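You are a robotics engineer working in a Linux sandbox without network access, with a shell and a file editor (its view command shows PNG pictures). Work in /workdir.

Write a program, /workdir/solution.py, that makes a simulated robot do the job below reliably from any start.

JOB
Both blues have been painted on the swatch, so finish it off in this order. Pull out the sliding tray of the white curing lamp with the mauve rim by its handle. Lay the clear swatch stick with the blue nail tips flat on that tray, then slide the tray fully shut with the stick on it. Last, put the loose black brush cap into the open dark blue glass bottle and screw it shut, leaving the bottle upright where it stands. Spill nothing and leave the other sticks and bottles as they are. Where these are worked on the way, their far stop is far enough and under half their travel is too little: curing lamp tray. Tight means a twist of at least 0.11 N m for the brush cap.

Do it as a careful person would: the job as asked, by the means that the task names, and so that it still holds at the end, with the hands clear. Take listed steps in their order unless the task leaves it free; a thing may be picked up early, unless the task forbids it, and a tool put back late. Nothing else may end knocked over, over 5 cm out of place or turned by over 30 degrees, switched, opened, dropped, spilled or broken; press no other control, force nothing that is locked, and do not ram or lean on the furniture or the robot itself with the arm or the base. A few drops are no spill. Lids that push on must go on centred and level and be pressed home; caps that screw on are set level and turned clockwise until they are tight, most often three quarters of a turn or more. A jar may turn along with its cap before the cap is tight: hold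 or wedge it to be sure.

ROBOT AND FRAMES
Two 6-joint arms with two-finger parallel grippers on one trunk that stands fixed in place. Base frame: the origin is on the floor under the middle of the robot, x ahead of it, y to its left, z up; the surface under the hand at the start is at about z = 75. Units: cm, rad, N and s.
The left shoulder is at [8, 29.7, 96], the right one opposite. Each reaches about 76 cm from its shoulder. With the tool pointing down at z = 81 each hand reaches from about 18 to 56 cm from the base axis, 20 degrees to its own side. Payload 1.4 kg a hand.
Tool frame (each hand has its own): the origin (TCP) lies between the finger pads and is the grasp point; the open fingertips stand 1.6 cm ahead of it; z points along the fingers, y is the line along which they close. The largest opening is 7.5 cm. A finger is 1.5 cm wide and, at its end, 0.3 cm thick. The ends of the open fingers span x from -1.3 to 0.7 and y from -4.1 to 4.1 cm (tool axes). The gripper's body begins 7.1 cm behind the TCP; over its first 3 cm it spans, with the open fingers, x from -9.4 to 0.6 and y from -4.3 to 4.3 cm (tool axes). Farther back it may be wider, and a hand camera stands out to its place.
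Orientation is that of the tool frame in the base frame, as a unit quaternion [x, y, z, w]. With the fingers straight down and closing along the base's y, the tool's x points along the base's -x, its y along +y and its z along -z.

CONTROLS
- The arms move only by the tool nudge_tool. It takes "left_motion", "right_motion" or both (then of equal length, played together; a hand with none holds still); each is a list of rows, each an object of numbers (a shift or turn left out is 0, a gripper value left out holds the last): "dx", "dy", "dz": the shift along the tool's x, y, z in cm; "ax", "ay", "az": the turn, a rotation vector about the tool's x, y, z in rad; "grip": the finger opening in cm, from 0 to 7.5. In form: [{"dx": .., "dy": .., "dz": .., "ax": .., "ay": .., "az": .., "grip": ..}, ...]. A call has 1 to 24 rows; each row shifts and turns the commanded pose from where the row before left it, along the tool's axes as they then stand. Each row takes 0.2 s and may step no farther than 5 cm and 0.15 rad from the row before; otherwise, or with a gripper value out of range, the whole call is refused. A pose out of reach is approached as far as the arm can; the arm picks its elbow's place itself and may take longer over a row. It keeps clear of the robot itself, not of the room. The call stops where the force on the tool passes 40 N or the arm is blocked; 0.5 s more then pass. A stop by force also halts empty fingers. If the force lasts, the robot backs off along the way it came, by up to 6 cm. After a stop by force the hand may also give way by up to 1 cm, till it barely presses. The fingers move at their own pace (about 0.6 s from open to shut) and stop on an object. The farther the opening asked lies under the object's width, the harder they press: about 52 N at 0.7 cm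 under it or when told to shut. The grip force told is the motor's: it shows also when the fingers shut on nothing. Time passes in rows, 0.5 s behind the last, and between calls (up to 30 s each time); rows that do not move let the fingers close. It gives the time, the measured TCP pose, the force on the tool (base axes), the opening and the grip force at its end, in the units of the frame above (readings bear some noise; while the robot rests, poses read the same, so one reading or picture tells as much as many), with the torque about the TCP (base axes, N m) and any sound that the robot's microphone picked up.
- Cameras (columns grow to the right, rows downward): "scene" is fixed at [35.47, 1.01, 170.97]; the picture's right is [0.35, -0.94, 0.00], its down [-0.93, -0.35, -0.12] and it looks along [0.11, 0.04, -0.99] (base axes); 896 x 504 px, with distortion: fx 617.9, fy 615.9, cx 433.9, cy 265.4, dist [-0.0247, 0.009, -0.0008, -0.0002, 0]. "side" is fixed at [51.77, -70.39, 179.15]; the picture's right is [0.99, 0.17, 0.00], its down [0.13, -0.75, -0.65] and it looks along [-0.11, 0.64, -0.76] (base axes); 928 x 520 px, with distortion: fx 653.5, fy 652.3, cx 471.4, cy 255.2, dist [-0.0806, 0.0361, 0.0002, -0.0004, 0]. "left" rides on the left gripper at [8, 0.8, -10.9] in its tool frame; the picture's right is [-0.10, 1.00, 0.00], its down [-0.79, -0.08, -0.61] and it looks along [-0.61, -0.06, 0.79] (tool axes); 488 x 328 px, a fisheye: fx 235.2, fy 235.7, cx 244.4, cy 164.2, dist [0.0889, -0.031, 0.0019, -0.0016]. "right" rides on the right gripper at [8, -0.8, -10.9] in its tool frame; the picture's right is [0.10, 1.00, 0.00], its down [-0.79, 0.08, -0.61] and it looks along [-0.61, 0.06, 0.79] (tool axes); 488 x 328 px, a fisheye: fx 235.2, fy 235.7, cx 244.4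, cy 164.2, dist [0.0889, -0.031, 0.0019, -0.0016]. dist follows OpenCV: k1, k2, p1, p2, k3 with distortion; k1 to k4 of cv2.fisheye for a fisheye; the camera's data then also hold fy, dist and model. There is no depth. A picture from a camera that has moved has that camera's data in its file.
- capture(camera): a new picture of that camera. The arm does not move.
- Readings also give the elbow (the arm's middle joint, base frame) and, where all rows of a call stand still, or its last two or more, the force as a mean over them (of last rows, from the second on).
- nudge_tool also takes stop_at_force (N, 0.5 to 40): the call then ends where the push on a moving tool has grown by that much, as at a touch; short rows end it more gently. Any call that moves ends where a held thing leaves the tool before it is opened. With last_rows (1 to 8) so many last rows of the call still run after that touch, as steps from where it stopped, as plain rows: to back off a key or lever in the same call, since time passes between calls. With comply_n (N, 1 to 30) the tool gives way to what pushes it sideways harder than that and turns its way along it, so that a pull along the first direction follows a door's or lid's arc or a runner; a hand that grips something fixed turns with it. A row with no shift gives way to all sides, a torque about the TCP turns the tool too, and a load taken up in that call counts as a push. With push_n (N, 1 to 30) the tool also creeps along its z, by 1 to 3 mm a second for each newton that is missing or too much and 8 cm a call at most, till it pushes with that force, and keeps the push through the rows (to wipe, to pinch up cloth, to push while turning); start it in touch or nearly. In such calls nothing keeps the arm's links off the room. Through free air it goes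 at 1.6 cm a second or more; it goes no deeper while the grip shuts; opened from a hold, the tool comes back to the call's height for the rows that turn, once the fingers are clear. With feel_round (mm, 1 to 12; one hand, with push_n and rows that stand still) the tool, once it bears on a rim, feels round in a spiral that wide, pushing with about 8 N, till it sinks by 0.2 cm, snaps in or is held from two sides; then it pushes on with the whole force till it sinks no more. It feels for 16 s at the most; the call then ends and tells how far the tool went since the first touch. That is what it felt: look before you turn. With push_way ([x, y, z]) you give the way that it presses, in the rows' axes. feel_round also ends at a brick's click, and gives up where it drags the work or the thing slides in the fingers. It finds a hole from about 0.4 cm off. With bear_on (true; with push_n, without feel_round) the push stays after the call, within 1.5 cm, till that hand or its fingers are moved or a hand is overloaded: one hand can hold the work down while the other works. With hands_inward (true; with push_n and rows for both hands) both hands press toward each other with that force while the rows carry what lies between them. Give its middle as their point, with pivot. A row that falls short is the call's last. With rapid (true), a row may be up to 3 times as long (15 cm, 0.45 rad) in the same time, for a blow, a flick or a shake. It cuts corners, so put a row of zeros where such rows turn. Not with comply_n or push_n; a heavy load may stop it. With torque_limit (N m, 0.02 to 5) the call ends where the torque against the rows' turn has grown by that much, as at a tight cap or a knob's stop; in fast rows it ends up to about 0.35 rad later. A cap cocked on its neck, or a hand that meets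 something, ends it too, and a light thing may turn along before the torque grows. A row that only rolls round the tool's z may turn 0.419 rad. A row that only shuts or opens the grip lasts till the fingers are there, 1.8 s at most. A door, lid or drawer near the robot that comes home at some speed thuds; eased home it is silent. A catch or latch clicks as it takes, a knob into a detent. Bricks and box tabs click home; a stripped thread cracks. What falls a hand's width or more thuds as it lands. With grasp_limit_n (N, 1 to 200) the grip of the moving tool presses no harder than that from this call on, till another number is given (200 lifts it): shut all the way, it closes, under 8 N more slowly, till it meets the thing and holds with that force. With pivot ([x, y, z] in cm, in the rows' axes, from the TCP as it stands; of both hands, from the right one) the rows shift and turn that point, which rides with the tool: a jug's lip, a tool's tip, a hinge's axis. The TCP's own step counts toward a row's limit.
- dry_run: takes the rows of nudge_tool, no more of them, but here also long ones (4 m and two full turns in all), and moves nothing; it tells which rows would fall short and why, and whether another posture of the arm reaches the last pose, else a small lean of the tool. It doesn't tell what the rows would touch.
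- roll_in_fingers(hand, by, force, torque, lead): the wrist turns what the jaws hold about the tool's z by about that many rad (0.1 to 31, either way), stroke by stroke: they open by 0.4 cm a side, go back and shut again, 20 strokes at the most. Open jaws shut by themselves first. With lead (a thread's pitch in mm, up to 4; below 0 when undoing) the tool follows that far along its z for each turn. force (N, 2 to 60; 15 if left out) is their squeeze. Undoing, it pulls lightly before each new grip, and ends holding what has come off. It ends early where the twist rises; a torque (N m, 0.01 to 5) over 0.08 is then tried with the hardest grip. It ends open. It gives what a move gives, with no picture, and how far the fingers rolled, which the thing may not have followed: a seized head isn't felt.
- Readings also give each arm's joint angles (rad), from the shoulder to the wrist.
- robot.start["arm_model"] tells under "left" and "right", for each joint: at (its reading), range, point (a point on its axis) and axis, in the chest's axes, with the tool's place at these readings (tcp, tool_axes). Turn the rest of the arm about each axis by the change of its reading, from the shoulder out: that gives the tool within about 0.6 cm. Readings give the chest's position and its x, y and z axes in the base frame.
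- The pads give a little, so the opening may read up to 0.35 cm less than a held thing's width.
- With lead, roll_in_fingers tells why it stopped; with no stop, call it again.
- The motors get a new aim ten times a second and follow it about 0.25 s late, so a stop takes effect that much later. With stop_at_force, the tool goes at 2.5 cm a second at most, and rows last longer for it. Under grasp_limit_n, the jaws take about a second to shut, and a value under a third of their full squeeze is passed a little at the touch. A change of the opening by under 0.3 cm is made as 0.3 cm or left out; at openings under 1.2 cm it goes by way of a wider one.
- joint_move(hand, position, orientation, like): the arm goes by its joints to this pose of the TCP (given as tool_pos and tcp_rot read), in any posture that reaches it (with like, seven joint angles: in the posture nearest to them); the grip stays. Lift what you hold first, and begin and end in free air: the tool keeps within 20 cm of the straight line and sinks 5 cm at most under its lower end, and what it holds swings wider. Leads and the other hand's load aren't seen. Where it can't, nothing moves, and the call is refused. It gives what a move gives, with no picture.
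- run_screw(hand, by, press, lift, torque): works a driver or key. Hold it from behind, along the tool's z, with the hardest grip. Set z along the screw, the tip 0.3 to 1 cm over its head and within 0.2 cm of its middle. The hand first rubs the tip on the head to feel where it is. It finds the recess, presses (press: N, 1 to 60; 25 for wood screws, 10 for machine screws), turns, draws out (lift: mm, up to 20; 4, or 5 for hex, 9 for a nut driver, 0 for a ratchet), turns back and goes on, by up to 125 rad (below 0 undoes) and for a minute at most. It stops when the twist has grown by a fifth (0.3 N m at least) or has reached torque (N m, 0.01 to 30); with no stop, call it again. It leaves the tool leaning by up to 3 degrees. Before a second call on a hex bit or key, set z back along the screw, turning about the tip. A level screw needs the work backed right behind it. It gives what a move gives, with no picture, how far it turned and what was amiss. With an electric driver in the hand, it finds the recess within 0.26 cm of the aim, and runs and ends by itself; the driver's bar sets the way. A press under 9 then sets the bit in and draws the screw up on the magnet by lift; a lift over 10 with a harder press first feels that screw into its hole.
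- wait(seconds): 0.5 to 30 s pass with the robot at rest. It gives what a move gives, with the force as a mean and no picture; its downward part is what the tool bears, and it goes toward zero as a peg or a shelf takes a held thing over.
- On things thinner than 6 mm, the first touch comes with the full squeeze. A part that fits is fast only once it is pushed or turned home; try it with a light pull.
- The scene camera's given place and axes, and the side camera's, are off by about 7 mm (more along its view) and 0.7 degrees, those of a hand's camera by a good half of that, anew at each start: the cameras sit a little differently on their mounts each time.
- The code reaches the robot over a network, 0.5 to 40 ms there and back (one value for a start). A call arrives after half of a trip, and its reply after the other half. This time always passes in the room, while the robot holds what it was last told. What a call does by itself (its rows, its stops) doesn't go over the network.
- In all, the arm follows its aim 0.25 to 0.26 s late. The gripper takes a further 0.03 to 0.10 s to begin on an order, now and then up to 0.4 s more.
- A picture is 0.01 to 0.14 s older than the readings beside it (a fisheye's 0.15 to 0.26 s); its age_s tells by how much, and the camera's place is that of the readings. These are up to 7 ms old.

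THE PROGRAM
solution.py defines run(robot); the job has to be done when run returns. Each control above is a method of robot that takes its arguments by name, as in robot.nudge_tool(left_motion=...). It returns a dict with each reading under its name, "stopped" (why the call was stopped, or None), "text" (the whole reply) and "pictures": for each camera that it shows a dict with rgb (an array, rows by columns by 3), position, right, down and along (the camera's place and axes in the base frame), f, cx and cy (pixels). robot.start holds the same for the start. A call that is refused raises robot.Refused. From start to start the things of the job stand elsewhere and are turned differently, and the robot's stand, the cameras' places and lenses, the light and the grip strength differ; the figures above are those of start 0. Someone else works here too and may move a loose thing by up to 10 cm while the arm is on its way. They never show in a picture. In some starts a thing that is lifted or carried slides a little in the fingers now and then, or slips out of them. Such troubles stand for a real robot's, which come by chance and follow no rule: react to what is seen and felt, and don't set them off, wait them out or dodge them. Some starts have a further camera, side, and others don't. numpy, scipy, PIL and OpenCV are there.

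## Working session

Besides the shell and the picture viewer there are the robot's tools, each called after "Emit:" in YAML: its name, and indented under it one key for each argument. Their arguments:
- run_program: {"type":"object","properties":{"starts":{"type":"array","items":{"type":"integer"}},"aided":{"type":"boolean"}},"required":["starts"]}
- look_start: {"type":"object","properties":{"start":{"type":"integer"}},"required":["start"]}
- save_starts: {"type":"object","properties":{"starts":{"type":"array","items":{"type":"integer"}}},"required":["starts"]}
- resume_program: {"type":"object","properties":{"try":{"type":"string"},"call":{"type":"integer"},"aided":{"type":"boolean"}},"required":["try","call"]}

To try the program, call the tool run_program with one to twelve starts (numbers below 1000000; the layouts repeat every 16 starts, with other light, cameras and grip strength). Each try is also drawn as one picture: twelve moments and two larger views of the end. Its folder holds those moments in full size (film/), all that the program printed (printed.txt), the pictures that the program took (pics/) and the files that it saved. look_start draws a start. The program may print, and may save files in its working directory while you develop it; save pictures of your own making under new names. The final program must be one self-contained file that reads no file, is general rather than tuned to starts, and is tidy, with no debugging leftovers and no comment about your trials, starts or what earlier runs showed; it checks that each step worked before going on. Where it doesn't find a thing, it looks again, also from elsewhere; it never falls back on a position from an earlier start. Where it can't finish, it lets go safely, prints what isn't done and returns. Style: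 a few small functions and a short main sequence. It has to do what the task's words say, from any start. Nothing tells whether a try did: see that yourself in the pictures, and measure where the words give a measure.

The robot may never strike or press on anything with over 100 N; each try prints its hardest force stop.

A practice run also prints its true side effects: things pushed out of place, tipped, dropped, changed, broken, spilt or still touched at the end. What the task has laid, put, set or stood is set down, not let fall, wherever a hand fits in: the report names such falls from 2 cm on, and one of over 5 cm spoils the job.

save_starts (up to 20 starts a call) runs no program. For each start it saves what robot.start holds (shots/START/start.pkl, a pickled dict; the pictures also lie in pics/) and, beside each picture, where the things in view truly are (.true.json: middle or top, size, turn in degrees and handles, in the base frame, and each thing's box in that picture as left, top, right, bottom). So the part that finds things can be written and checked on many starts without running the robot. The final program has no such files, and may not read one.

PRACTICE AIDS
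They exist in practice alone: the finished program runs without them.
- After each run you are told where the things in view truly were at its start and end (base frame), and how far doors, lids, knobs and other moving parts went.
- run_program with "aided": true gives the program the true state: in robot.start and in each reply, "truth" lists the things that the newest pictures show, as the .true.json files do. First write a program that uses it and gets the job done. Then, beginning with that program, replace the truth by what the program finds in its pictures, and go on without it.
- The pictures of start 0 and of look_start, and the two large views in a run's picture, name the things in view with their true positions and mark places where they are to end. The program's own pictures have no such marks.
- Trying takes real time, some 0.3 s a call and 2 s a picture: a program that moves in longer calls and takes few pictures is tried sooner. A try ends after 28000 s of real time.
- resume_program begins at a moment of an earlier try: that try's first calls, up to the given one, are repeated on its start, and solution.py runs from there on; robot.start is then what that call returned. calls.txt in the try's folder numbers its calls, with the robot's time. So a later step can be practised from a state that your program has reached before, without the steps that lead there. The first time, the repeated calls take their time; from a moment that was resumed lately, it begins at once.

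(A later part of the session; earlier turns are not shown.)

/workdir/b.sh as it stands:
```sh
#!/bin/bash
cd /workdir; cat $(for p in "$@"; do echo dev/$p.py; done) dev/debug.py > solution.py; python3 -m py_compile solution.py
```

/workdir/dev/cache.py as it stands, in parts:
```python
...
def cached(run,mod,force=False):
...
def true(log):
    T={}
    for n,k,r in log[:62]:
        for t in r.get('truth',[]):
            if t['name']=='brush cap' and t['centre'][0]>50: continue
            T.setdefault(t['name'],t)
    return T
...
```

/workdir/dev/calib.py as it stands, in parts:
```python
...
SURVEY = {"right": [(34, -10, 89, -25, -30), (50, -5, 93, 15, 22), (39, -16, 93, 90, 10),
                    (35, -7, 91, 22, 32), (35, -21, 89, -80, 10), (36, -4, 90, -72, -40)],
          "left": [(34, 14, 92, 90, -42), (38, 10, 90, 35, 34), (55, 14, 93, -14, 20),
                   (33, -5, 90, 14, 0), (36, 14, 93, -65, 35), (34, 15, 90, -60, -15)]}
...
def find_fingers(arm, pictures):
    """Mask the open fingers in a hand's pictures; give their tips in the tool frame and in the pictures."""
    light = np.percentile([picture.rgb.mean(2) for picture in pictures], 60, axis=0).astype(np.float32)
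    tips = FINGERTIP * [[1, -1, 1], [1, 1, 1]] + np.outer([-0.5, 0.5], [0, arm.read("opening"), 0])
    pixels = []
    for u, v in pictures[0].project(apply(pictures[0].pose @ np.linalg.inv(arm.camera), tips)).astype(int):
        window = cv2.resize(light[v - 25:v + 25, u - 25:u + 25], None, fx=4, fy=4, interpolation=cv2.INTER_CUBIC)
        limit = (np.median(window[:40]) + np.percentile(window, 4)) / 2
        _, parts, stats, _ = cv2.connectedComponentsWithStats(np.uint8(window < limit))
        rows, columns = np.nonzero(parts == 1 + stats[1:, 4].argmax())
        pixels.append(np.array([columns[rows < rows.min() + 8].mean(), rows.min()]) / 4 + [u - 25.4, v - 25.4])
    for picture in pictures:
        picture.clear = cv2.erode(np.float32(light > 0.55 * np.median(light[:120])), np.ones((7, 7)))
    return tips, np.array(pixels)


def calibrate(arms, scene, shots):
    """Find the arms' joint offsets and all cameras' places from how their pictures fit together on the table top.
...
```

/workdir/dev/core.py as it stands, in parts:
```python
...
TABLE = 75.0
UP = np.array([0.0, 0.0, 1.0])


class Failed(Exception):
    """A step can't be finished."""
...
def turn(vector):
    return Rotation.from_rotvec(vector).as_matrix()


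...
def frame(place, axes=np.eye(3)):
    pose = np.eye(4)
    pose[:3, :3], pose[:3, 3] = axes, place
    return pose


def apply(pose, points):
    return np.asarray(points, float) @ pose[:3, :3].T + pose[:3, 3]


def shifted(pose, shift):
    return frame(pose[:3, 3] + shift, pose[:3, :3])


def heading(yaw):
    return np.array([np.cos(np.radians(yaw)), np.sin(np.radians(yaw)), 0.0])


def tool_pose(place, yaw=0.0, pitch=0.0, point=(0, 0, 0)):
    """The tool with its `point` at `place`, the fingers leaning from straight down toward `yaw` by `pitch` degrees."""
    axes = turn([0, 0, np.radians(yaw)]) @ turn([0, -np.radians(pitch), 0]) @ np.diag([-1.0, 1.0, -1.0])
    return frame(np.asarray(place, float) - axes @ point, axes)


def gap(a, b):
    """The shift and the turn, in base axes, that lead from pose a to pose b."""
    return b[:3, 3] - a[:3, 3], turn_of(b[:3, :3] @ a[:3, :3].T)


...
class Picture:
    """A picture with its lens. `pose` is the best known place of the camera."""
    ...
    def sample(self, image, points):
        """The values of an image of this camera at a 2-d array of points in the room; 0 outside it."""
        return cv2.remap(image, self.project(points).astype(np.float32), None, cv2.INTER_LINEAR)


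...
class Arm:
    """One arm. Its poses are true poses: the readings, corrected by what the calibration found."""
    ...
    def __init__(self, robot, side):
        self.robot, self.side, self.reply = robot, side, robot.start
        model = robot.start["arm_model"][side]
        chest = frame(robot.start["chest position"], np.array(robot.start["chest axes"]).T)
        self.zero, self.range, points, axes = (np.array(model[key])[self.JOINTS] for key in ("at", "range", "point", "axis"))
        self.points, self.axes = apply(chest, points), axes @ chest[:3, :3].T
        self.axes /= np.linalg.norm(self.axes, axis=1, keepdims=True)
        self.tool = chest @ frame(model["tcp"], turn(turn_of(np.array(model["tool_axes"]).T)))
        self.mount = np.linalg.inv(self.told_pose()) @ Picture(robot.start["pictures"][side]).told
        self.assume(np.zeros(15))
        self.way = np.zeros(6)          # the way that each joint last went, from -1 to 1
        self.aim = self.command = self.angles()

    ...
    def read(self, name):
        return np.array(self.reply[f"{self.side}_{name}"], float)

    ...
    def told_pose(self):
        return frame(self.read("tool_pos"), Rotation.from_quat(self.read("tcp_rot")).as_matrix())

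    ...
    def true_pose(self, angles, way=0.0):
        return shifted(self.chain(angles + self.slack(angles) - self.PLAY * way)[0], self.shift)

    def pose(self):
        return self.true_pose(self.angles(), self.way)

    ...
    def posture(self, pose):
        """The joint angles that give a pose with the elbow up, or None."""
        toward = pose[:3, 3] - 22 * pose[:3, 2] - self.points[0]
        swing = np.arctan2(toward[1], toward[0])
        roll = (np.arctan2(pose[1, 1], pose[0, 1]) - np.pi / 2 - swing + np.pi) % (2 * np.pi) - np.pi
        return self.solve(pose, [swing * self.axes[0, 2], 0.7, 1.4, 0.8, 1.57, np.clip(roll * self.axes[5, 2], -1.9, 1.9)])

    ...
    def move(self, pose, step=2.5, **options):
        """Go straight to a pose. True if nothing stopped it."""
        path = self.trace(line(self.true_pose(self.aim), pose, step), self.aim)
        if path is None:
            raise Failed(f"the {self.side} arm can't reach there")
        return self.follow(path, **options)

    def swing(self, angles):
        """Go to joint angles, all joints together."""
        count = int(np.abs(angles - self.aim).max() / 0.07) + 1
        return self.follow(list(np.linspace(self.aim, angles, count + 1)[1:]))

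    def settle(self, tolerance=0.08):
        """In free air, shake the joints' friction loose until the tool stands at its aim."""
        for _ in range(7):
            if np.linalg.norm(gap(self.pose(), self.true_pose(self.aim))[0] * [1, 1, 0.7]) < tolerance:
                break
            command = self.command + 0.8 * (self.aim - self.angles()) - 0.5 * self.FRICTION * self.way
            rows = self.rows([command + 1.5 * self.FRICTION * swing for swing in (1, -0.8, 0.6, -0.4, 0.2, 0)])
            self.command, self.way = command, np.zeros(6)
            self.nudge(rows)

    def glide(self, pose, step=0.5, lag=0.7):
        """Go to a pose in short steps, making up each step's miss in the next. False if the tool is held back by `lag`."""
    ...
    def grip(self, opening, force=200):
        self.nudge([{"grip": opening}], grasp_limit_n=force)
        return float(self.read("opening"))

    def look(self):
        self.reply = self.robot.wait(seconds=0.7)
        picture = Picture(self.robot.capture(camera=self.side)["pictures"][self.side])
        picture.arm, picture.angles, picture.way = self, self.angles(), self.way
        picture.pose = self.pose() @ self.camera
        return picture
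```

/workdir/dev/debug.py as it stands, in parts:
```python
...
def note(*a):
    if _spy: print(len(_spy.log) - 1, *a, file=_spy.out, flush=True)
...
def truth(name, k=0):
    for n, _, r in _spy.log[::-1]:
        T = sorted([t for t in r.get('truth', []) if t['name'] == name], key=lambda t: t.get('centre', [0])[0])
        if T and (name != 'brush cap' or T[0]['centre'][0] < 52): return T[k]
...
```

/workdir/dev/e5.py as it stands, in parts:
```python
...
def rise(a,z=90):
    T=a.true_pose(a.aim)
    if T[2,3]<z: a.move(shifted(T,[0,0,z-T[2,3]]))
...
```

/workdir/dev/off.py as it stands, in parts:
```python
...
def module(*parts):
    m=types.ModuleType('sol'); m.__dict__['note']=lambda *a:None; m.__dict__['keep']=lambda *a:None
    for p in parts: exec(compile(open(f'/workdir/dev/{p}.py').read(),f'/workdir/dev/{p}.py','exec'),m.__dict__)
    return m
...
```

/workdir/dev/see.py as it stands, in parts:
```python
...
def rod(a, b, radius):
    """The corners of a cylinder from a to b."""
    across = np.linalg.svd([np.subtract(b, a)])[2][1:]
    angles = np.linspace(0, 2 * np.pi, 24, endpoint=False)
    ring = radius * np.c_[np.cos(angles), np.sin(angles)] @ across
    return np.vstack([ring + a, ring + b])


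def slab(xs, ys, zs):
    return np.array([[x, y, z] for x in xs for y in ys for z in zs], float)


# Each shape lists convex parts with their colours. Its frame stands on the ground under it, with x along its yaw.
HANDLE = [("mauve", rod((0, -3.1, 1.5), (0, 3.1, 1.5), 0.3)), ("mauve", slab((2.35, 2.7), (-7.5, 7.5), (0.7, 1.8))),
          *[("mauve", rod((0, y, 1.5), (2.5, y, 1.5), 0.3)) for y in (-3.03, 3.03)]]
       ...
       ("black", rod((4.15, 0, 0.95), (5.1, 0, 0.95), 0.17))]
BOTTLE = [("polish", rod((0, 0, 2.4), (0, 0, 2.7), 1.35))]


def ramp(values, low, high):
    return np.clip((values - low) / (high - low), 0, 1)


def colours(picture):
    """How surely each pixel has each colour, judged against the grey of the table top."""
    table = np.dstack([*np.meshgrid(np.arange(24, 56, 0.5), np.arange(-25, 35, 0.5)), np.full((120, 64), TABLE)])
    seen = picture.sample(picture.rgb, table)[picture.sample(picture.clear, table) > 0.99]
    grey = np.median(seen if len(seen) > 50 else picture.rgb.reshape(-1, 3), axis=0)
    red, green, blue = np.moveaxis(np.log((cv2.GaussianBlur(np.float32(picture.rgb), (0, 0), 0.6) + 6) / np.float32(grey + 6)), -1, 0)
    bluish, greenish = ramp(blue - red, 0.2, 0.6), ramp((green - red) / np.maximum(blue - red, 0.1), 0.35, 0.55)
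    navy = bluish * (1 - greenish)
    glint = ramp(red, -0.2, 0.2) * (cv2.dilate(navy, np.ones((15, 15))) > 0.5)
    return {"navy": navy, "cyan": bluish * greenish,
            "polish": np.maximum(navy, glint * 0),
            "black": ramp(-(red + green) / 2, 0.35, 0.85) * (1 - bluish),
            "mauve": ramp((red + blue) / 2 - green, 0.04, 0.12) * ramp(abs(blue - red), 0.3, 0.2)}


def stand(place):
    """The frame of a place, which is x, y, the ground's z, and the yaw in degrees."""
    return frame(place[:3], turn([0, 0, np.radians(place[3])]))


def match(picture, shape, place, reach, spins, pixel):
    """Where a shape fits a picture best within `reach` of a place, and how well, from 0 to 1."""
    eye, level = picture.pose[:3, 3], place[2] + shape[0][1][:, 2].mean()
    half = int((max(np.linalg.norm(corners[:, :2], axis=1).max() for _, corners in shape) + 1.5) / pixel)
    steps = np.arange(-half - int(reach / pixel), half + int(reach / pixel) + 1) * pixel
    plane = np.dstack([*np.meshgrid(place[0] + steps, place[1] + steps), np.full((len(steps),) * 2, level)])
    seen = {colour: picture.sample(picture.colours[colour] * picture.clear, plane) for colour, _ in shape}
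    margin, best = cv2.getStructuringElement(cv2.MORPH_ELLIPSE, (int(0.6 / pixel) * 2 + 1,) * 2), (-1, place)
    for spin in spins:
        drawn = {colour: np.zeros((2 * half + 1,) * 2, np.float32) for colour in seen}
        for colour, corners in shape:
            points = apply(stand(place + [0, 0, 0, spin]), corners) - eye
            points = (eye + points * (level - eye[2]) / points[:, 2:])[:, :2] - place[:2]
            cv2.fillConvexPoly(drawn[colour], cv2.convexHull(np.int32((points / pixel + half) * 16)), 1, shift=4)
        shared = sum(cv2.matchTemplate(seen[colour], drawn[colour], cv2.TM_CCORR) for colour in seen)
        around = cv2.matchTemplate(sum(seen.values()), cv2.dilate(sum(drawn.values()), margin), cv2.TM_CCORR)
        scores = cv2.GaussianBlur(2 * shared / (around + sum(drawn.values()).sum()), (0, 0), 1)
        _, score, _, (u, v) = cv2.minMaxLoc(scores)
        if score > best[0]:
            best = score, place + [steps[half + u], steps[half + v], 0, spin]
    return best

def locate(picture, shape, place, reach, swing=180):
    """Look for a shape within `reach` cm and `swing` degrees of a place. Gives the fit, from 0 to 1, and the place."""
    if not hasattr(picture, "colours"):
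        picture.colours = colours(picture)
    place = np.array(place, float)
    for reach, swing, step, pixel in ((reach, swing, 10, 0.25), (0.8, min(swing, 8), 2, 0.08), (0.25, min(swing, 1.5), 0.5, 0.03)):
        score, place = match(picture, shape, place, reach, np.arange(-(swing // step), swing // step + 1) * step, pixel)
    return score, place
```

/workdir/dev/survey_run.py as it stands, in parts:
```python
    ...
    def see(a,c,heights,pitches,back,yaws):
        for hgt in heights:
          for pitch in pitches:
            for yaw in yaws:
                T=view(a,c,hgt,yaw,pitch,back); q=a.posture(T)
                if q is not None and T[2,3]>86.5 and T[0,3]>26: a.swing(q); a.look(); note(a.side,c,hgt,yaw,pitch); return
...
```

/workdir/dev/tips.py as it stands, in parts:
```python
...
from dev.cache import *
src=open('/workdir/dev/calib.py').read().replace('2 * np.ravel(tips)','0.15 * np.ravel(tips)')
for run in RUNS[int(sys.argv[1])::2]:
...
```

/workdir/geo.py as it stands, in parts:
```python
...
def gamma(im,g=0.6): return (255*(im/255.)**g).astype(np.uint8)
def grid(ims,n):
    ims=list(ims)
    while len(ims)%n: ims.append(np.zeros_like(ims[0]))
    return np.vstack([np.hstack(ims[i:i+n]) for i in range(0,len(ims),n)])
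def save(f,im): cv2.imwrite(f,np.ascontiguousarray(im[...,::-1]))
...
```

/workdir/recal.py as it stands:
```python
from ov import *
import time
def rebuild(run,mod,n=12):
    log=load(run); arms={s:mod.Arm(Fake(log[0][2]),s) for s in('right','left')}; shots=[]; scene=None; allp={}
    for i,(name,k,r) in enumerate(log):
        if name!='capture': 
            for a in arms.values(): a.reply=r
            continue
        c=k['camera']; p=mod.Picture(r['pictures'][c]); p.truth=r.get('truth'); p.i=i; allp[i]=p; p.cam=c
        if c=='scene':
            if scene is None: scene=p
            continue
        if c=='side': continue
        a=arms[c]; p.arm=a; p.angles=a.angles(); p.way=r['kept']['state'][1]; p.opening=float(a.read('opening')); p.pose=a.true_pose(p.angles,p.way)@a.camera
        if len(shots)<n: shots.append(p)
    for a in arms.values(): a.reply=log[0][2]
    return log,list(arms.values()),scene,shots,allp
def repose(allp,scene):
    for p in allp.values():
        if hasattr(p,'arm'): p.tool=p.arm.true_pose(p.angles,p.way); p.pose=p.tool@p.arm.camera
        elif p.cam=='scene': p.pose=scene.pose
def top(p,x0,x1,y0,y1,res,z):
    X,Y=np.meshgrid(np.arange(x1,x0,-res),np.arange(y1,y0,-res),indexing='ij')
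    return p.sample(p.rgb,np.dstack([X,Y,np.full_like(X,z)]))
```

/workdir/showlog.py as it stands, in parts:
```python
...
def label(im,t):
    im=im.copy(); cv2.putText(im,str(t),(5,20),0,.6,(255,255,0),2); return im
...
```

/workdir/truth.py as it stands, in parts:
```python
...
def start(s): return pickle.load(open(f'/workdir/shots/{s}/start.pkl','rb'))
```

View /tmp/a.png

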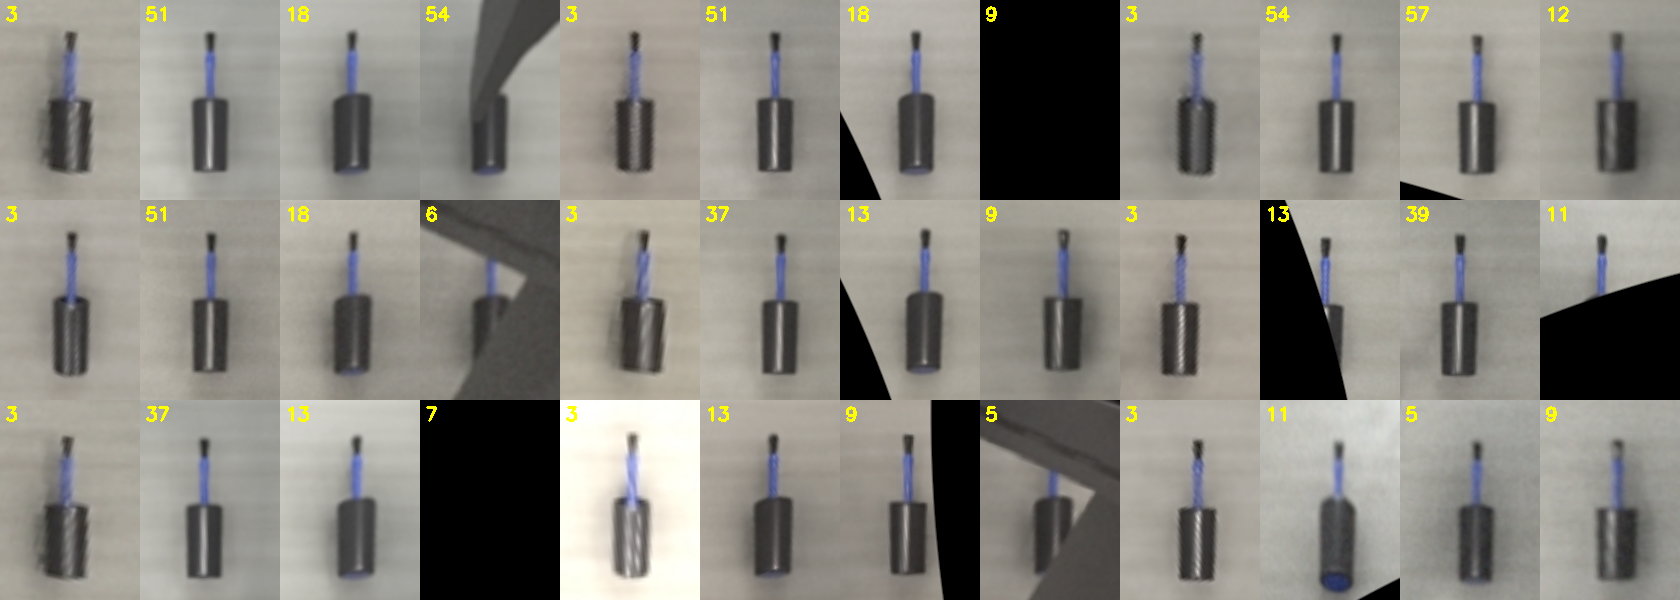

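```bash
cd /workdir; python3 - <<'E'
s=open('dev/see.py').read()
a=s.index('def colours'); 
s=s[:a]+'''def colours(picture):
    """How surely each pixel has each colour, judged against the grey of the table top."""
    table = np.dstack([*np.meshgrid(np.arange(24, 56, 0.5), np.arange(-25, 35, 0.5)), np.full((120, 64), TABLE)])
    seen = picture.sample(picture.rgb, table)[picture.sample(picture.clear, table) > 0.99]
    grey = np.median(seen if len(seen) > 50 else picture.rgb.reshape(-1, 3), axis=0)
    red, green, blue = np.moveaxis(np.log((cv2.GaussianBlur(np.float32(picture.rgb), (0, 0), 0.6) + 6) / np.float32(grey + 6)), -1, 0)
    bluish, greenish = ramp(blue - red, 0.2, 0.6), ramp((green - red) / np.maximum(blue - red, 0.1), 0.35, 0.55)
    return {"navy": bluish * (1 - greenish), "cyan": bluish * greenish, "polish": bluish * (1 - greenish),
            "black": ramp(-(red + green) / 2, 0.45, 0.9) * (1 - bluish),
            "mauve": ramp((red + blue) / 2 - green, 0.04, 0.12) * ramp(abs(blue - red), 0.3, 0.2)}


def stand(place):
    """The frame of a place, which is x, y, the ground's z, and the yaw in degrees."""
    return frame(place[:3], turn([0, 0, np.radians(place[3])]))


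def disc(radius):
    return cv2.getStructuringElement(cv2.MORPH_ELLIPSE, (int(radius) * 2 + 1,) * 2)


def match(picture, shape, place, reach, spins, pixel):
    """Where a shape fits a picture best within `reach` of a place, and how well, from 0 to 1."""
    eye, level = picture.pose[:3, 3], place[2] + shape[0][1][:, 2].mean()
    half = int((max(np.linalg.norm(corners[:, :2], axis=1).max() for _, corners in shape) + 1.5) / pixel)
    steps = np.arange(-half - int(reach / pixel), half + int(reach / pixel) + 1) * pixel
    plane = np.dstack([*np.meshgrid(place[0] + steps, place[1] + steps), np.full((len(steps),) * 2, level)])
    steep = np.linalg.norm(plane - eye, axis=-1) < 1.75 * (eye[2] - level)
    seen = {colour: cv2.morphologyEx(picture.sample(picture.colours[colour] * picture.clear, plane) * steep, cv2.MORPH_CLOSE,
                                     disc(GLINT.get(colour, 0) / pixel)) for colour, _ in shape}
    best = -1, place
    for spin in spins:
        scores = 1
        for colour, image in seen.items():
            drawn = np.zeros((2 * half + 1,) * 2, np.float32)
            for points in (apply(stand(place + [0, 0, 0, spin]), corners) - eye for name, corners in shape if name == colour):
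                points = (eye + points * (level - eye[2]) / points[:, 2:])[:, :2] - place[:2]
                cv2.fillConvexPoly(drawn, cv2.convexHull(np.int32((points / pixel + half) * 16)), 1, shift=4)
            shared, around = (cv2.matchTemplate(image, mask, cv2.TM_CCORR) for mask in (drawn, cv2.dilate(drawn, disc(0.6 / pixel))))
            scores = scores * np.maximum(2 * shared / (around + drawn.sum() + 1e-6), 0) ** (1 / len(seen))
        _, score, _, (u, v) = cv2.minMaxLoc(cv2.GaussianBlur(scores, (0, 0), 1))
        if score > best[0]:
            best = score, place + [steps[half + u], steps[half + v], 0, spin]
    return best


'''+s[s.index('def locate'):]
s=s.replace('''BOTTLE = [("polish", rod((0, 0, 2.4), (0, 0, 2.7), 1.35))]
''','''BOTTLE = [("polish", rod((0, 0, 2.4), (0, 0, 2.7), 1.35))]
GLINT = {"black": 0.4, "polish": 1.2}       # half the width of the highlights that hide a colour
''')
open('dev/see.py','w').write(s)
E
(python3 dev/tsee.py HANDLE,CAP,BOTTLE,STICK 0:3 > /tmp/o1 & python3 dev/tsee.py HANDLE,CAP,BOTTLE,STICK 9:12 >/tmp/o2; wait; cat /tmp/o1 /tmp/o2)
```

```text
start21 HANDLE false 0.73 0.5s 3:0.70 21° -4,2,0.0 | 6:0.78 49° -5,1,0.5 | 9:0.78 46° -5,-1,0.5 | 21:0.78 43° -5,0,0.5 | 27:0.77 44° -6,3,0.0 | 33:0.79 39° -5,4,-0.5
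start21 CAP false 0.33 0.6s 3:0.80 32° -1,1,-1.5 | 6:0.52 23° -0,5,-10.5 | 12:0.88 14° -0,-1,0.5 | 15:0.71 41° 1,0,-1.0 | 18:0.85 27° -0,-0,-1.0 | 36:0.73 39° 1,-2,-1.5 | 51:0.88 6° -1,-0,0.0
start21 BOTTLE false 0.45 0.0s 3:0.92 30° -2,1,0.0 | 6:0.83 8° -1,1,0.0 | 12:0.82 28° -0,-2,0.0 | 36:0.93 22° -2,-1,0.0 | 54:0.92 1° -1,1,0.0
start21 STICK false 0.06 0.4s 3:0.88 19° -2,-0,0.0 | 6:0.88 40° -3,1,0.5 | 21:0.88 34° -2,-1,0.5 | 27:0.63 9° 1,1,-3.5 | 36:0.89 36° -3,-0,0.0 | 43:0.88 16° -2,-1,-0.5 | 47:0.90 16° -1,-1,0.0 | 54:0.87 48° -3,2,0.5
start28 HANDLE false 0.73 0.5s 3:0.71 8° -5,-0,0.5 | 9:0.76 49° -6,-4,1.0 | 21:0.78 47° -6,-2,1.0 | 33:0.80 35° -5,1,0.0 | 47:0.79 43° -5,1,0.0
start28 CAP false 0.46 0.6s 3:0.82 17° -1,-2,-0.5 | 6:0.83 19° -0,-2,0.0 | 12:0.86 21° -0,-2,1.0 | 18:0.86 21° 0,-3,0.0 | 36:0.76 34° -0,-3,-1.0 | 47:0.76 48° -1,4,-4.5 | 51:0.89 6° -1,-2,0.0
start28 BOTTLE false 0.79 0.1s 3:0.92 12° -2,-2,0.0 | 6:0.93 15° -2,-3,0.0 | 12:0.85 38° -1,-5,0.0 | 15:0.92 34° -3,-4,0.0 | 21:0.79 4° -1,-3,0.0 | 27:0.88 33° -2,1,0.0 | 36:0.93 22° -2,-3,0.0 | 43:0.87 40° -3,1,0.0 | 47:0.72 34° 1,3,0.0 | 51:0.89 26° -2,-4,0.0 | 54:0.92 1° -1,-2,0.0
start28 STICK false 0.05 0.4s 3:0.88 1° -3,-2,1.0 | 6:0.87 44° -4,-1,0.5 | 9:0.89 41° -4,-3,0.5 | 21:0.87 36° -4,-3,0.5 | 30:0.88 45° -5,-2,0.0 | 40:0.85 42° -4,-2,0.5 | 47:0.90 15° -3,-0,0.5 | 54:0.89 38° -4,-1,0.5
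start3 HANDLE false 0.77 0.5s 3:0.61 5° -2,-2,0.5 | 21:0.78 49° -5,-4,0.0 | 33:0.82 33° -5,-1,0.0 | 43:0.73 45° -5,-1,1.0 | 47:0.83 34° 2,-2,0.0
start3 CAP false 0.56 0.6s 3:0.75 18° -1,-3,-0.5 | 6:0.85 16° -1,-4,0.0 | 12:0.83 30° -1,-5,2.0 | 21:0.86 14° -1,-3,-0.5 | 27:0.82 41° -2,-1,-3.0 | 33:0.70 47° -1,1,-8.0 | 54:0.88 6° -2,-3,0.0 | 57:0.88 15° -2,-4,0.5
start3 BOTTLE false 0.49 0.1s 3:0.92 20° -1,-2,0.0 | 6:0.93 19° -3,-3,0.0 | 12:0.92 19° -1,-4,0.0 | 15:0.91 37° -5,-1,0.0 | 18:0.94 21° -3,-3,0.0 | 36:0.90 33° -3,-4,0.0 | 54:0.95 19° -2,-2,0.0 | 57:0.78 1° -2,-3,0.0
start3 STICK false 0.41 0.4s 3:0.86 13° -3,-2,0.5 | 30:0.89 48° -4,-3,0.0 | 36:0.85 50° -4,-3,-1.5 | 43:0.89 11° -3,-3,0.0 | 50:0.88 14° -3,-2,-0.5
start28 HANDLE false 0.73 0.5s 3:0.71 8° -2,-1,0.5 | 7:0.72 50° -2,-6,0.5 | 15:0.77 46° -5,-2,0.5 | 20:0.76 44° -5,1,-0.5 | 24:0.81 35° -4,0,0.0 | 34:0.80 43° -4,-4,0.0 | 39:0.61 50° -2,-4,5.0
start28 CAP false 0.46 0.6s 3:0.82 17° -2,-4,-0.5 | 5:0.85 18° -1,-4,-1.0 | 9:0.87 22° -1,-6,1.0 | 13:0.86 20° 2,-4,-1.5 | 26:0.79 34° -2,-4,-1.0 | 34:0.75 49° -2,-3,-4.5 | 37:0.89 6° -5,1,0.0
start28 BOTTLE false 0.79 0.0s 3:0.92 12° -3,-2,0.0 | 5:0.93 15° -3,-4,0.0 | 9:0.85 40° -3,-5,0.0 | 11:0.92 35° -8,-6,0.0 | 15:0.81 4° -1,-3,0.0 | 20:0.88 33° -4,1,0.0 | 26:0.93 22° -5,-4,0.0 | 31:0.87 39° -5,5,0.0 | 34:0.76 35° -0,-2,0.0 | 37:0.88 27° -6,0,0.0 | 39:0.91 2° -3,-2,0.0
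start28 STICK false 0.05 0.4s 3:0.88 1° -2,-2,0.5 | 5:0.87 43° -4,-4,0.0 | 7:0.89 41° -3,-5,0.5 | 15:0.88 36° -3,-0,0.0 | 22:0.88 46° -5,-2,0.0 | 29:0.86 42° -4,-3,0.0 | 34:0.89 15° -3,-5,0.0 | 39:0.89 38° -1,-1,-0.5
start1 HANDLE false 0.78 0.5s 5:0.78 49° -6,-3,1.0 | 7:0.78 46° -2,-1,1.0 | 15:0.78 43° -4,-0,0.0 | 20:0.77 44° -6,4,-0.5 | 24:0.79 40° -6,4,0.0
start1 CAP false 0.34 0.6s 3:0.69 19° -3,-1,-0.5 | 5:0.54 24° -1,3,-10.5 | 9:0.89 12° -2,1,0.0 | 11:0.67 41° 1,-0,-1.5 | 13:0.87 25° -2,-1,-1.0 | 26:0.77 38° -2,1,-2.5
start1 BOTTLE false 0.45 0.0s 3:0.89 22° -2,1,0.0 | 5:0.92 2° -2,-0,0.0 | 9:0.85 32° -4,0,0.0 | 15:0.78 12° 0,0,0.0 | 20:0.86 40° -4,6,0.0 | 26:0.92 17° -3,2,0.0
start1 STICK false 0.07 0.4s 3:0.76 23° -1,3,0.5 | 5:0.87 31° -2,2,-0.5 | 11:0.85 43° -4,1,0.0 | 15:0.88 24° -2,2,0.0 | 20:0.88 18° -2,4,-0.5 | 26:0.86 28° -3,2,0.0 | 29:0.88 41° -2,2,0.0
start0 HANDLE false 0.80 0.5s 3:0.74 16° -5,-3,-0.5 | 15:0.74 49° -8,-8,1.0 | 24:0.81 34° -6,-1,0.0 | 31:0.78 43° -8,-1,-1.0
start0 CAP false 0.56 0.6s 3:0.84 7° -5,-3,-1.0 | 5:0.84 16° -5,-3,0.0 | 9:0.82 28° -5,-4,1.0 | 15:0.87 15° -5,-2,-1.0 | 20:0.77 41° -5,-3,-2.0 | 24:0.71 48° -5,1,-8.0
start0 BOTTLE false 0.44 0.1s 3:0.86 6° -5,-3,0.0 | 7:0.93 25° -6,-3,0.0 | 9:0.67 44° -10,-3,0.0 | 11:0.87 50° -10,-6,0.0 | 15:0.90 24° -6,-2,0.0 | 20:0.91 31° -7,-1,0.0 | 22:0.84 45° -8,-3,0.0 | 24:0.93 33° -4,-0,0.0 | 26:0.88 39° -8,-3,0.0
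start0 STICK false 0.04 0.4s 3:0.88 12° -3,-1,0.0 | 7:0.84 49° -3,-5,0.0 | 15:0.84 44° -3,-3,0.0 | 26:0.81 50° -5,-3,0.0 | 31:0.88 21° -4,-0,0.5
```

```bash
cd /workdir; cat > /tmp/v.py <<'E'
import sys; sys.path.insert(0,'/workdir')
from dev.cache import *
mod=module('core','calib','see'); ims=[]
for run in RUNS[1:3]:
    log,arms,scene,shots,P=cached(run,mod); T=true(log); h=T['curing lamp tray']['handles'][0]
    for p in [scene]+[p for p in P.values() if p.cam!='scene' and p.i<60]:
        s,pl=mod.locate(p,mod.HANDLE,[60,10,75,0],25,20)
        s2,pl2=mod.locate(p,mod.BOTTLE,[40,0,75,0],35,0); d=pl2[:2]-T['blue polish bottle']['centre'][:2]
        if s2>.6 and np.hypot(*d)>1.5: print('bottle',run,p.i,s2,pl2,d)
        if s>.6:
            print(run,p.i,s,pl-[*h[:2],75,0])
            im=gamma(top(p,h[0]-6,h[0]+14,h[1]-14,h[1]+14,.1,76.5),.8); q=mod.Picture.__new__(mod.Picture); q.__dict__=dict(p.__dict__); q.rgb=np.uint8(255*np.dstack([p.colours['mauve'],p.colours['black'],p.colours['navy']]))
            m=top(q,h[0]-6,h[0]+14,h[1]-14,h[1]+14,.1,76.5)
            cv2.circle(im,(int((h[1]+14-pl[1])*10),int((h[0]+14-pl[0])*10)),3,(255,0,0),-1)
            ims.append(np.vstack([label(im,f'{p.i} {s:.2f}'),m]))
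save('/tmp/a.png',grid(ims[:18],6))
E
python3 /tmp/v.py
```

```text
011_start28 3 0.7066998481750488 [-0.47 -0.03  0.    0.5 ]
011_start28 6 0.6704544425010681 [-0.78 -4.96  0.   15.  ]
011_start28 9 0.7595415711402893 [-0.58 -0.42  0.    1.  ]
011_start28 21 0.7796003222465515 [-0.58 -0.23  0.    1.  ]
011_start28 27 0.726329505443573 [ 2.74 22.03  0.    9.5 ]
011_start28 33 0.797537088394165 [-0.55  0.11  0.    0.  ]
bottle 011_start28 40 0.787482738494873 [35.33 -2.16 75.    0.  ] [-0.57  1.94]
011_start28 43 0.7336194515228271 [-1.13 22.63  0.    2.  ]
011_start28 47 0.7921236157417297 [-0.55  0.14  0.    0.  ]
011_start3 3 0.6147180199623108 [-0.16 -0.25  0.    0.5 ]
011_start3 9 0.6099444031715393 [-0.65 -5.81  0.   14.5 ]
011_start3 21 0.7767792344093323 [-0.52 -0.44  0.    0.  ]
011_start3 27 0.7712076306343079 [10.09  3.06  0.    0.5 ]
011_start3 33 0.8238292932510376 [-0.47 -0.14  0.    0.  ]
011_start3 43 0.7337886691093445 [-0.45 -0.1   0.    1.  ]
011_start3 47 0.8292831778526306 [ 0.2  -0.25  0.    0.  ]
```

View /tmp/a.png

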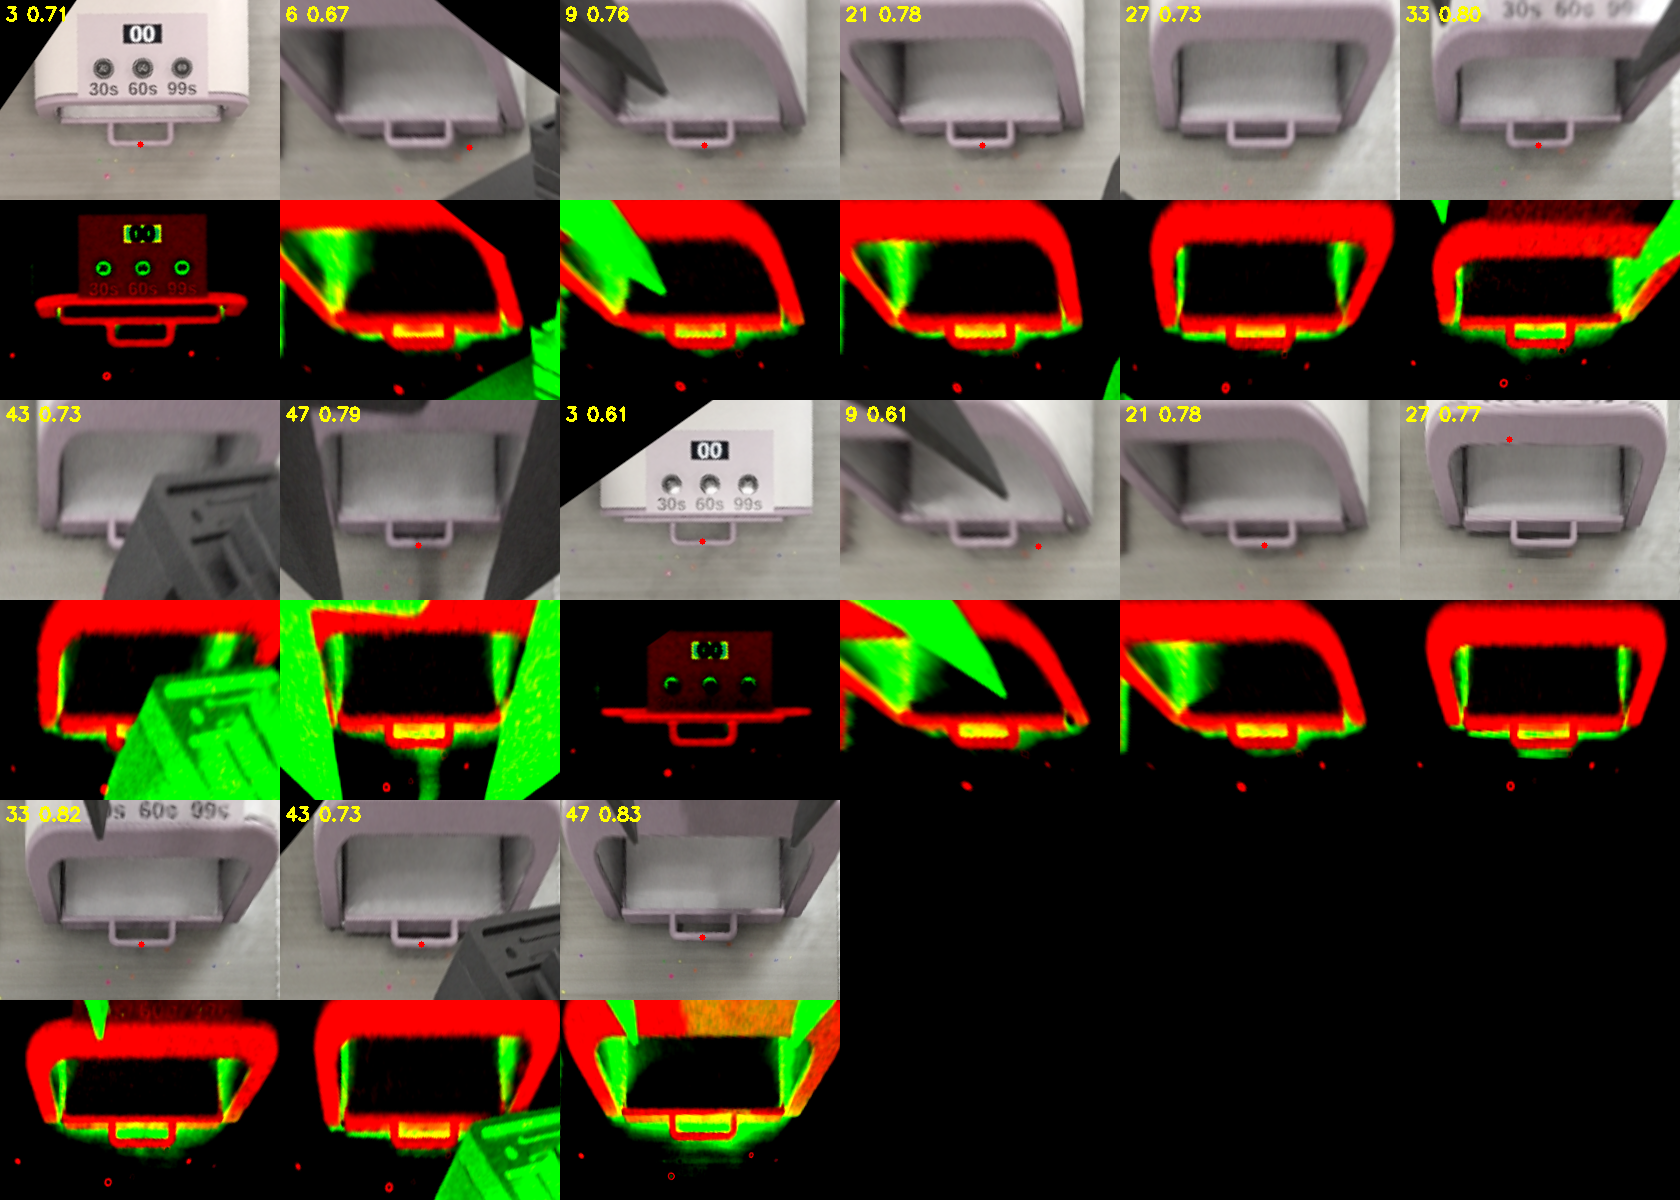

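```bash
cd /workdir; python3 - <<'E'
s=open('dev/see.py').read()
s=s.replace('''    steep = np.linalg.norm(plane - eye, axis=-1) < 1.75 * (eye[2] - level)
''','''    steep = np.linalg.norm(plane - eye, axis=-1)[half:-half, half:-half] < 1.55 * (eye[2] - level)
''').replace('plane) * steep, cv2.MORPH_CLOSE','plane), cv2.MORPH_CLOSE').replace('scores = 1\n','scores = np.float32(steep)\n').replace('disc(0.6 / pixel)','disc(1.0 / pixel)')
s=s.replace('''ramp(abs(blue - red), 0.3, 0.2)}''','''ramp(abs(blue - red), 0.3, 0.2) * (1 - dark)}''').replace('''"black": ramp(-(red + green) / 2, 0.45, 0.9) * (1 - bluish)''','''"black": dark * (1 - bluish)''').replace('''    return {"navy"''','''    dark = ramp(-(red + green) / 2, 0.45, 0.9)
    return {"navy"''')
open('dev/see.py','w').write(s)
E
cat > /tmp/v.py <<'E'
import sys; sys.path.insert(0,'/workdir')
from dev.cache import *
mod=module('core','calib','see'); V=[]
for run in RUNS[:4]:
    log,arms,scene,shots,P=cached(run,mod); T=true(log); h=T['curing lamp tray']['handles'][0]
    for p in [scene]+[p for p in P.values() if p.cam=='left' and p.i<60]:
        s,pl=mod.locate(p,mod.HANDLE,[*h[:2],75,0],2,4)
        if s>.6: V.append((p,pl,run))
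print(len(V))
def shape(v):
    w,r,z,x0,x1,hw,z0,z1=v
    return [("mauve", mod.rod((0,-w,z),(0,w,z),r)),("mauve",mod.slab((x0,x1),(-hw,hw),(z0,z1))),*[("mauve",mod.rod((0,y,z),(x0+.1,y,z),r)) for y in(-w,w)]]
def f(v): return np.mean([mod.match(p,shape(v),pl,.3,[0],.05)[0] for p,pl,_ in V])
v=np.array([3.05,.3,1.5,2.35,2.7,7.5,.7,1.8]); best=f(v); print(best)
for st in(.2,.1,.05):
  for rep in range(2):
    for i in (0,1,3,4,5,6,7):
        for sg in(1,-1):
            while True:
                u=v.copy(); u[i]+=sg*st; s=f(u)
                if s>best+1e-4: v,best=u,s
                else: break
    print(st,v,best,flush=True)
E
time python3 /tmp/v.py
```

```text
13
0.7303434747916001
0.2 [3.05 0.3  1.5  2.35 2.5  7.7  0.5  1.8 ] 0.7341946913645818
0.2 [3.05 0.3  1.5  2.35 2.5  7.7  0.5  1.8 ] 0.7341946913645818
0.1 [2.95 0.4  1.5  2.25 2.5  7.7  0.7  1.8 ] 0.7478803625473609
0.1 [2.95 0.4  1.5  2.15 2.5  7.7  0.9  1.8 ] 0.7522746737186725
0.05 [2.95 0.35 1.5  2.05 2.5  7.7  0.95 1.8 ] 0.7550315948633047
0.05 [2.95 0.35 1.5  2.   2.5  7.7  1.   1.8 ] 0.7553085226279038
real	1m35.897s
user	1m29.298s
sys	0m3.993s
```

```bash
cd /workdir; python3 - <<'E'
s=open('dev/see.py').read()
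a=s.index('HANDLE = '); b=s.index('BUTTONS')
s=s[:a]+'''HANDLE = [("mauve", rod((0, -2.95, 1.5), (0, 2.95, 1.5), 0.35)), ("mauve", slab((2.05, 2.5), (-7.7, 7.7), (1.0, 1.8))),
          *[("mauve", rod((0, y, 1.5), (2.1, y, 1.5), 0.35)) for y in (-2.95, 2.95)]]
'''+s[b:]
open('dev/see.py','w').write(s)
s=open('dev/core.py').read()
s=s.replace('''UP = np.array([0.0, 0.0, 1.0])
''','''ABOVE_ALL = 86.5        # nothing on the table stands this high
UP = np.array([0.0, 0.0, 1.0])
TIP = np.array([0.4, 0.0, 1.6])     # the fingers' end, in the tool frame
HULL = np.array([[0.7, 0, 1.6], [-1.3, 0, 1.6], [-9.4, 0, -5], [12, 0, -9.5]])      # a hand's outline, with its camera
''')
s=s.replace('''def gap(a, b):''','''def raised(pose):
    """A pose of the tool, lifted until the hand clears everything on the table."""
    return shifted(pose, UP * max(0.0, ABOVE_ALL - apply(pose, HULL)[:, 2].min()))


def gap(a, b):''')
s=s.replace('''    def settle(self''','''    def rise(self):
        self.move(raised(self.true_pose(self.aim)))

    def travel(self, pose):
        """Go to a pose in free air, over everything on the table."""
        angles = self.posture(raised(pose))
        if angles is None:
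            raise Failed(f"the {self.side} arm can't reach there")
        self.rise()
        if not (self.swing(angles) and self.move(pose)):
            raise Failed(f"the {self.side} arm met something on its way")

    def park(self):
        self.travel(tool_pose([28, 42 * np.sign(self.points[0, 1]), 100]))

    def settle(self''')
s=s.replace('''        picture.pose = self.pose() @ self.camera
''','''        picture.pose, picture.clear = self.pose() @ self.camera, self.clear
''')
s=s.replace('''        self.mount = np.linalg.inv(self.told_pose()) @ Picture(robot.start["pictures"][side]).told
''','''        picture = Picture(robot.start["pictures"][side])
        self.mount, self.clear = np.linalg.inv(self.told_pose()) @ picture.told, picture.clear
''')
open('dev/core.py','w').write(s)
s=open('dev/calib.py').read()
s=s.replace('''    for picture in pictures:
        picture.clear = cv2.erode(np.float32(light > 0.55 * np.median(light[:120])), np.ones((7, 7)))
''','''    arm.clear[:] = cv2.erode(np.float32(light > 0.55 * np.median(light[:120])), np.ones((7, 7)))
''')
open('dev/calib.py','w').write(s)
s=open('recal.py').read()
s=s.replace("p.arm=a;","p.arm=a; p.clear=a.clear;")
open('recal.py','w').write(s)
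E
cat > dev/bench.py <<'E'


# ---------------------------------------------------------------- the bench

class Bench:
    """The two arms and the fixed camera, calibrated on each other."""

    def __init__(self, robot):
        self.robot = robot
        self.arms = self.right, self.left = Arm(robot, "right"), Arm(robot, "left")
        self.scene = None

    def tour(self):
        """Pictures from the hands' survey poses."""
        for arm in self.arms:
            for *place, yaw, pitch in SURVEY[arm.side]:
                arm.swing(arm.posture(tool_pose(place, yaw, pitch)))
                yield arm.look()
            arm.park()

    def survey(self):
        for arm in self.arms:
            arm.park()
        self.scene = Picture(self.robot.capture(camera="scene")["pictures"]["scene"])
        self.shots = list(self.tour())
        agreeing = calibrate(self.arms, self.scene, self.shots)
        note('agreeing', agreeing)

    def overview(self):
        picture = Picture(self.robot.capture(camera="scene")["pictures"]["scene"])
        picture.pose = self.scene.pose
        return picture


def view(arm, target, height, back, yaw, pitch):
    """The tool's pose that has its camera `height` over a target and `back` from it."""
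    pose = tool_pose([0, 0, 0], yaw, pitch)
    return shifted(pose, np.asarray(target[:3]) + height * UP - back * heading(yaw) - (pose @ arm.camera)[:3, 3])
E
cat > dev/e6.py <<'E'

def state(a,t): note(t,'miss',gap(a.true_pose(a.aim),a.pose())[0]*10,'F',a.read('force'),'M',a.read('wrist_torque'),'open',a.read('opening'),a.read('grasp_force'))
def lampstate(b,t):
    b.overview(); T=truth('curing lamp tray'); note('   LAMP',t,T['now'],T['handles'],T['axis'],truth('sixty second button')['centre'],truth('thirty second button')['centre'])
def run(robot):
    b=Bench(robot); b.survey(); a=b.left
    s,h=locate(b.shots[8],HANDLE,[60,10,75,0],15,20); note('handle',s,h,truth('curing lamp tray')['handles'])
    a.travel(view(a,h,21,13,0,20)); s,h=locate(a.look(),HANDLE,h,3,10); note('handle',s,h)
    H=stand(h)
    def G(x,z=0): return tool_pose(apply(H,[x-.3,0,.7+z]),h[3],39,TIP)
    a.travel(G(-4,1)); a.move(G(-2)); a.settle(); state(a,'before'); a.look(); lampstate(b,'before')
    a.glide(G(0)); state(a,'at'); a.look(); lampstate(b,'at')
    a.grip(0); state(a,'shut'); a.look(); lampstate(b,'shut')
    for k in (.5,1,1.5,2.5):
        a.glide(G(-k),lag=2); state(a,f'pull {k}'); lampstate(b,k)
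    if truth('curing lamp tray')['now']>1:
        for k in (5,9,12):
            a.glide(G(-k),1,lag=2); state(a,f'pull {k}'); lampstate(b,k)
        a.look()
        for k in (6,2,1,.5,0,-.5,-1):
            a.glide(G(-k),1,lag=2); state(a,f'push {k}'); lampstate(b,k)
    a.grip(7.5); a.move(shifted(a.true_pose(a.aim),[-3,0,.5])); a.park(); lampstate(b,'end')
E
./b.sh core calib see bench e6; python3 dev/tsee.py HANDLE 0:4
```

```text
start21 HANDLE false 0.63 0.9s 3:0.75 21° -2,2,0.5 | 6:0.66 48° -2,-15,1.0 | 9:0.77 46° -2,1,0.0 | 21:0.78 43° -2,1,1.0 | 27:0.77 45° -4,2,0.0 | 33:0.73 40° -2,2,0.5
start28 HANDLE false 0.67 0.9s 3:0.77 8° -3,-0,0.5 | 21:0.79 47° -3,-0,0.5 | 27:0.77 44° -3,-1,0.0 | 33:0.79 36° -3,0,1.0 | 47:0.79 43° -3,1,1.0
start3 HANDLE false 0.44 0.8s 3:0.61 5° 0,-2,0.5 | 21:0.66 48° -3,-14,0.5 | 27:0.73 42° -3,-3,-1.0 | 33:0.79 33° -2,-2,0.0 | 43:0.74 45° -3,-3,1.0 | 47:0.71 35° 5,-2,0.5
start17 HANDLE false 0.63 0.9s 3:0.61 10° 1,-0,0.5 | 9:0.78 46° -0,-0,0.0 | 21:0.78 44° -1,-0,0.0 | 27:0.76 44° -1,0,-0.5 | 33:0.75 41° -0,1,0.5
```

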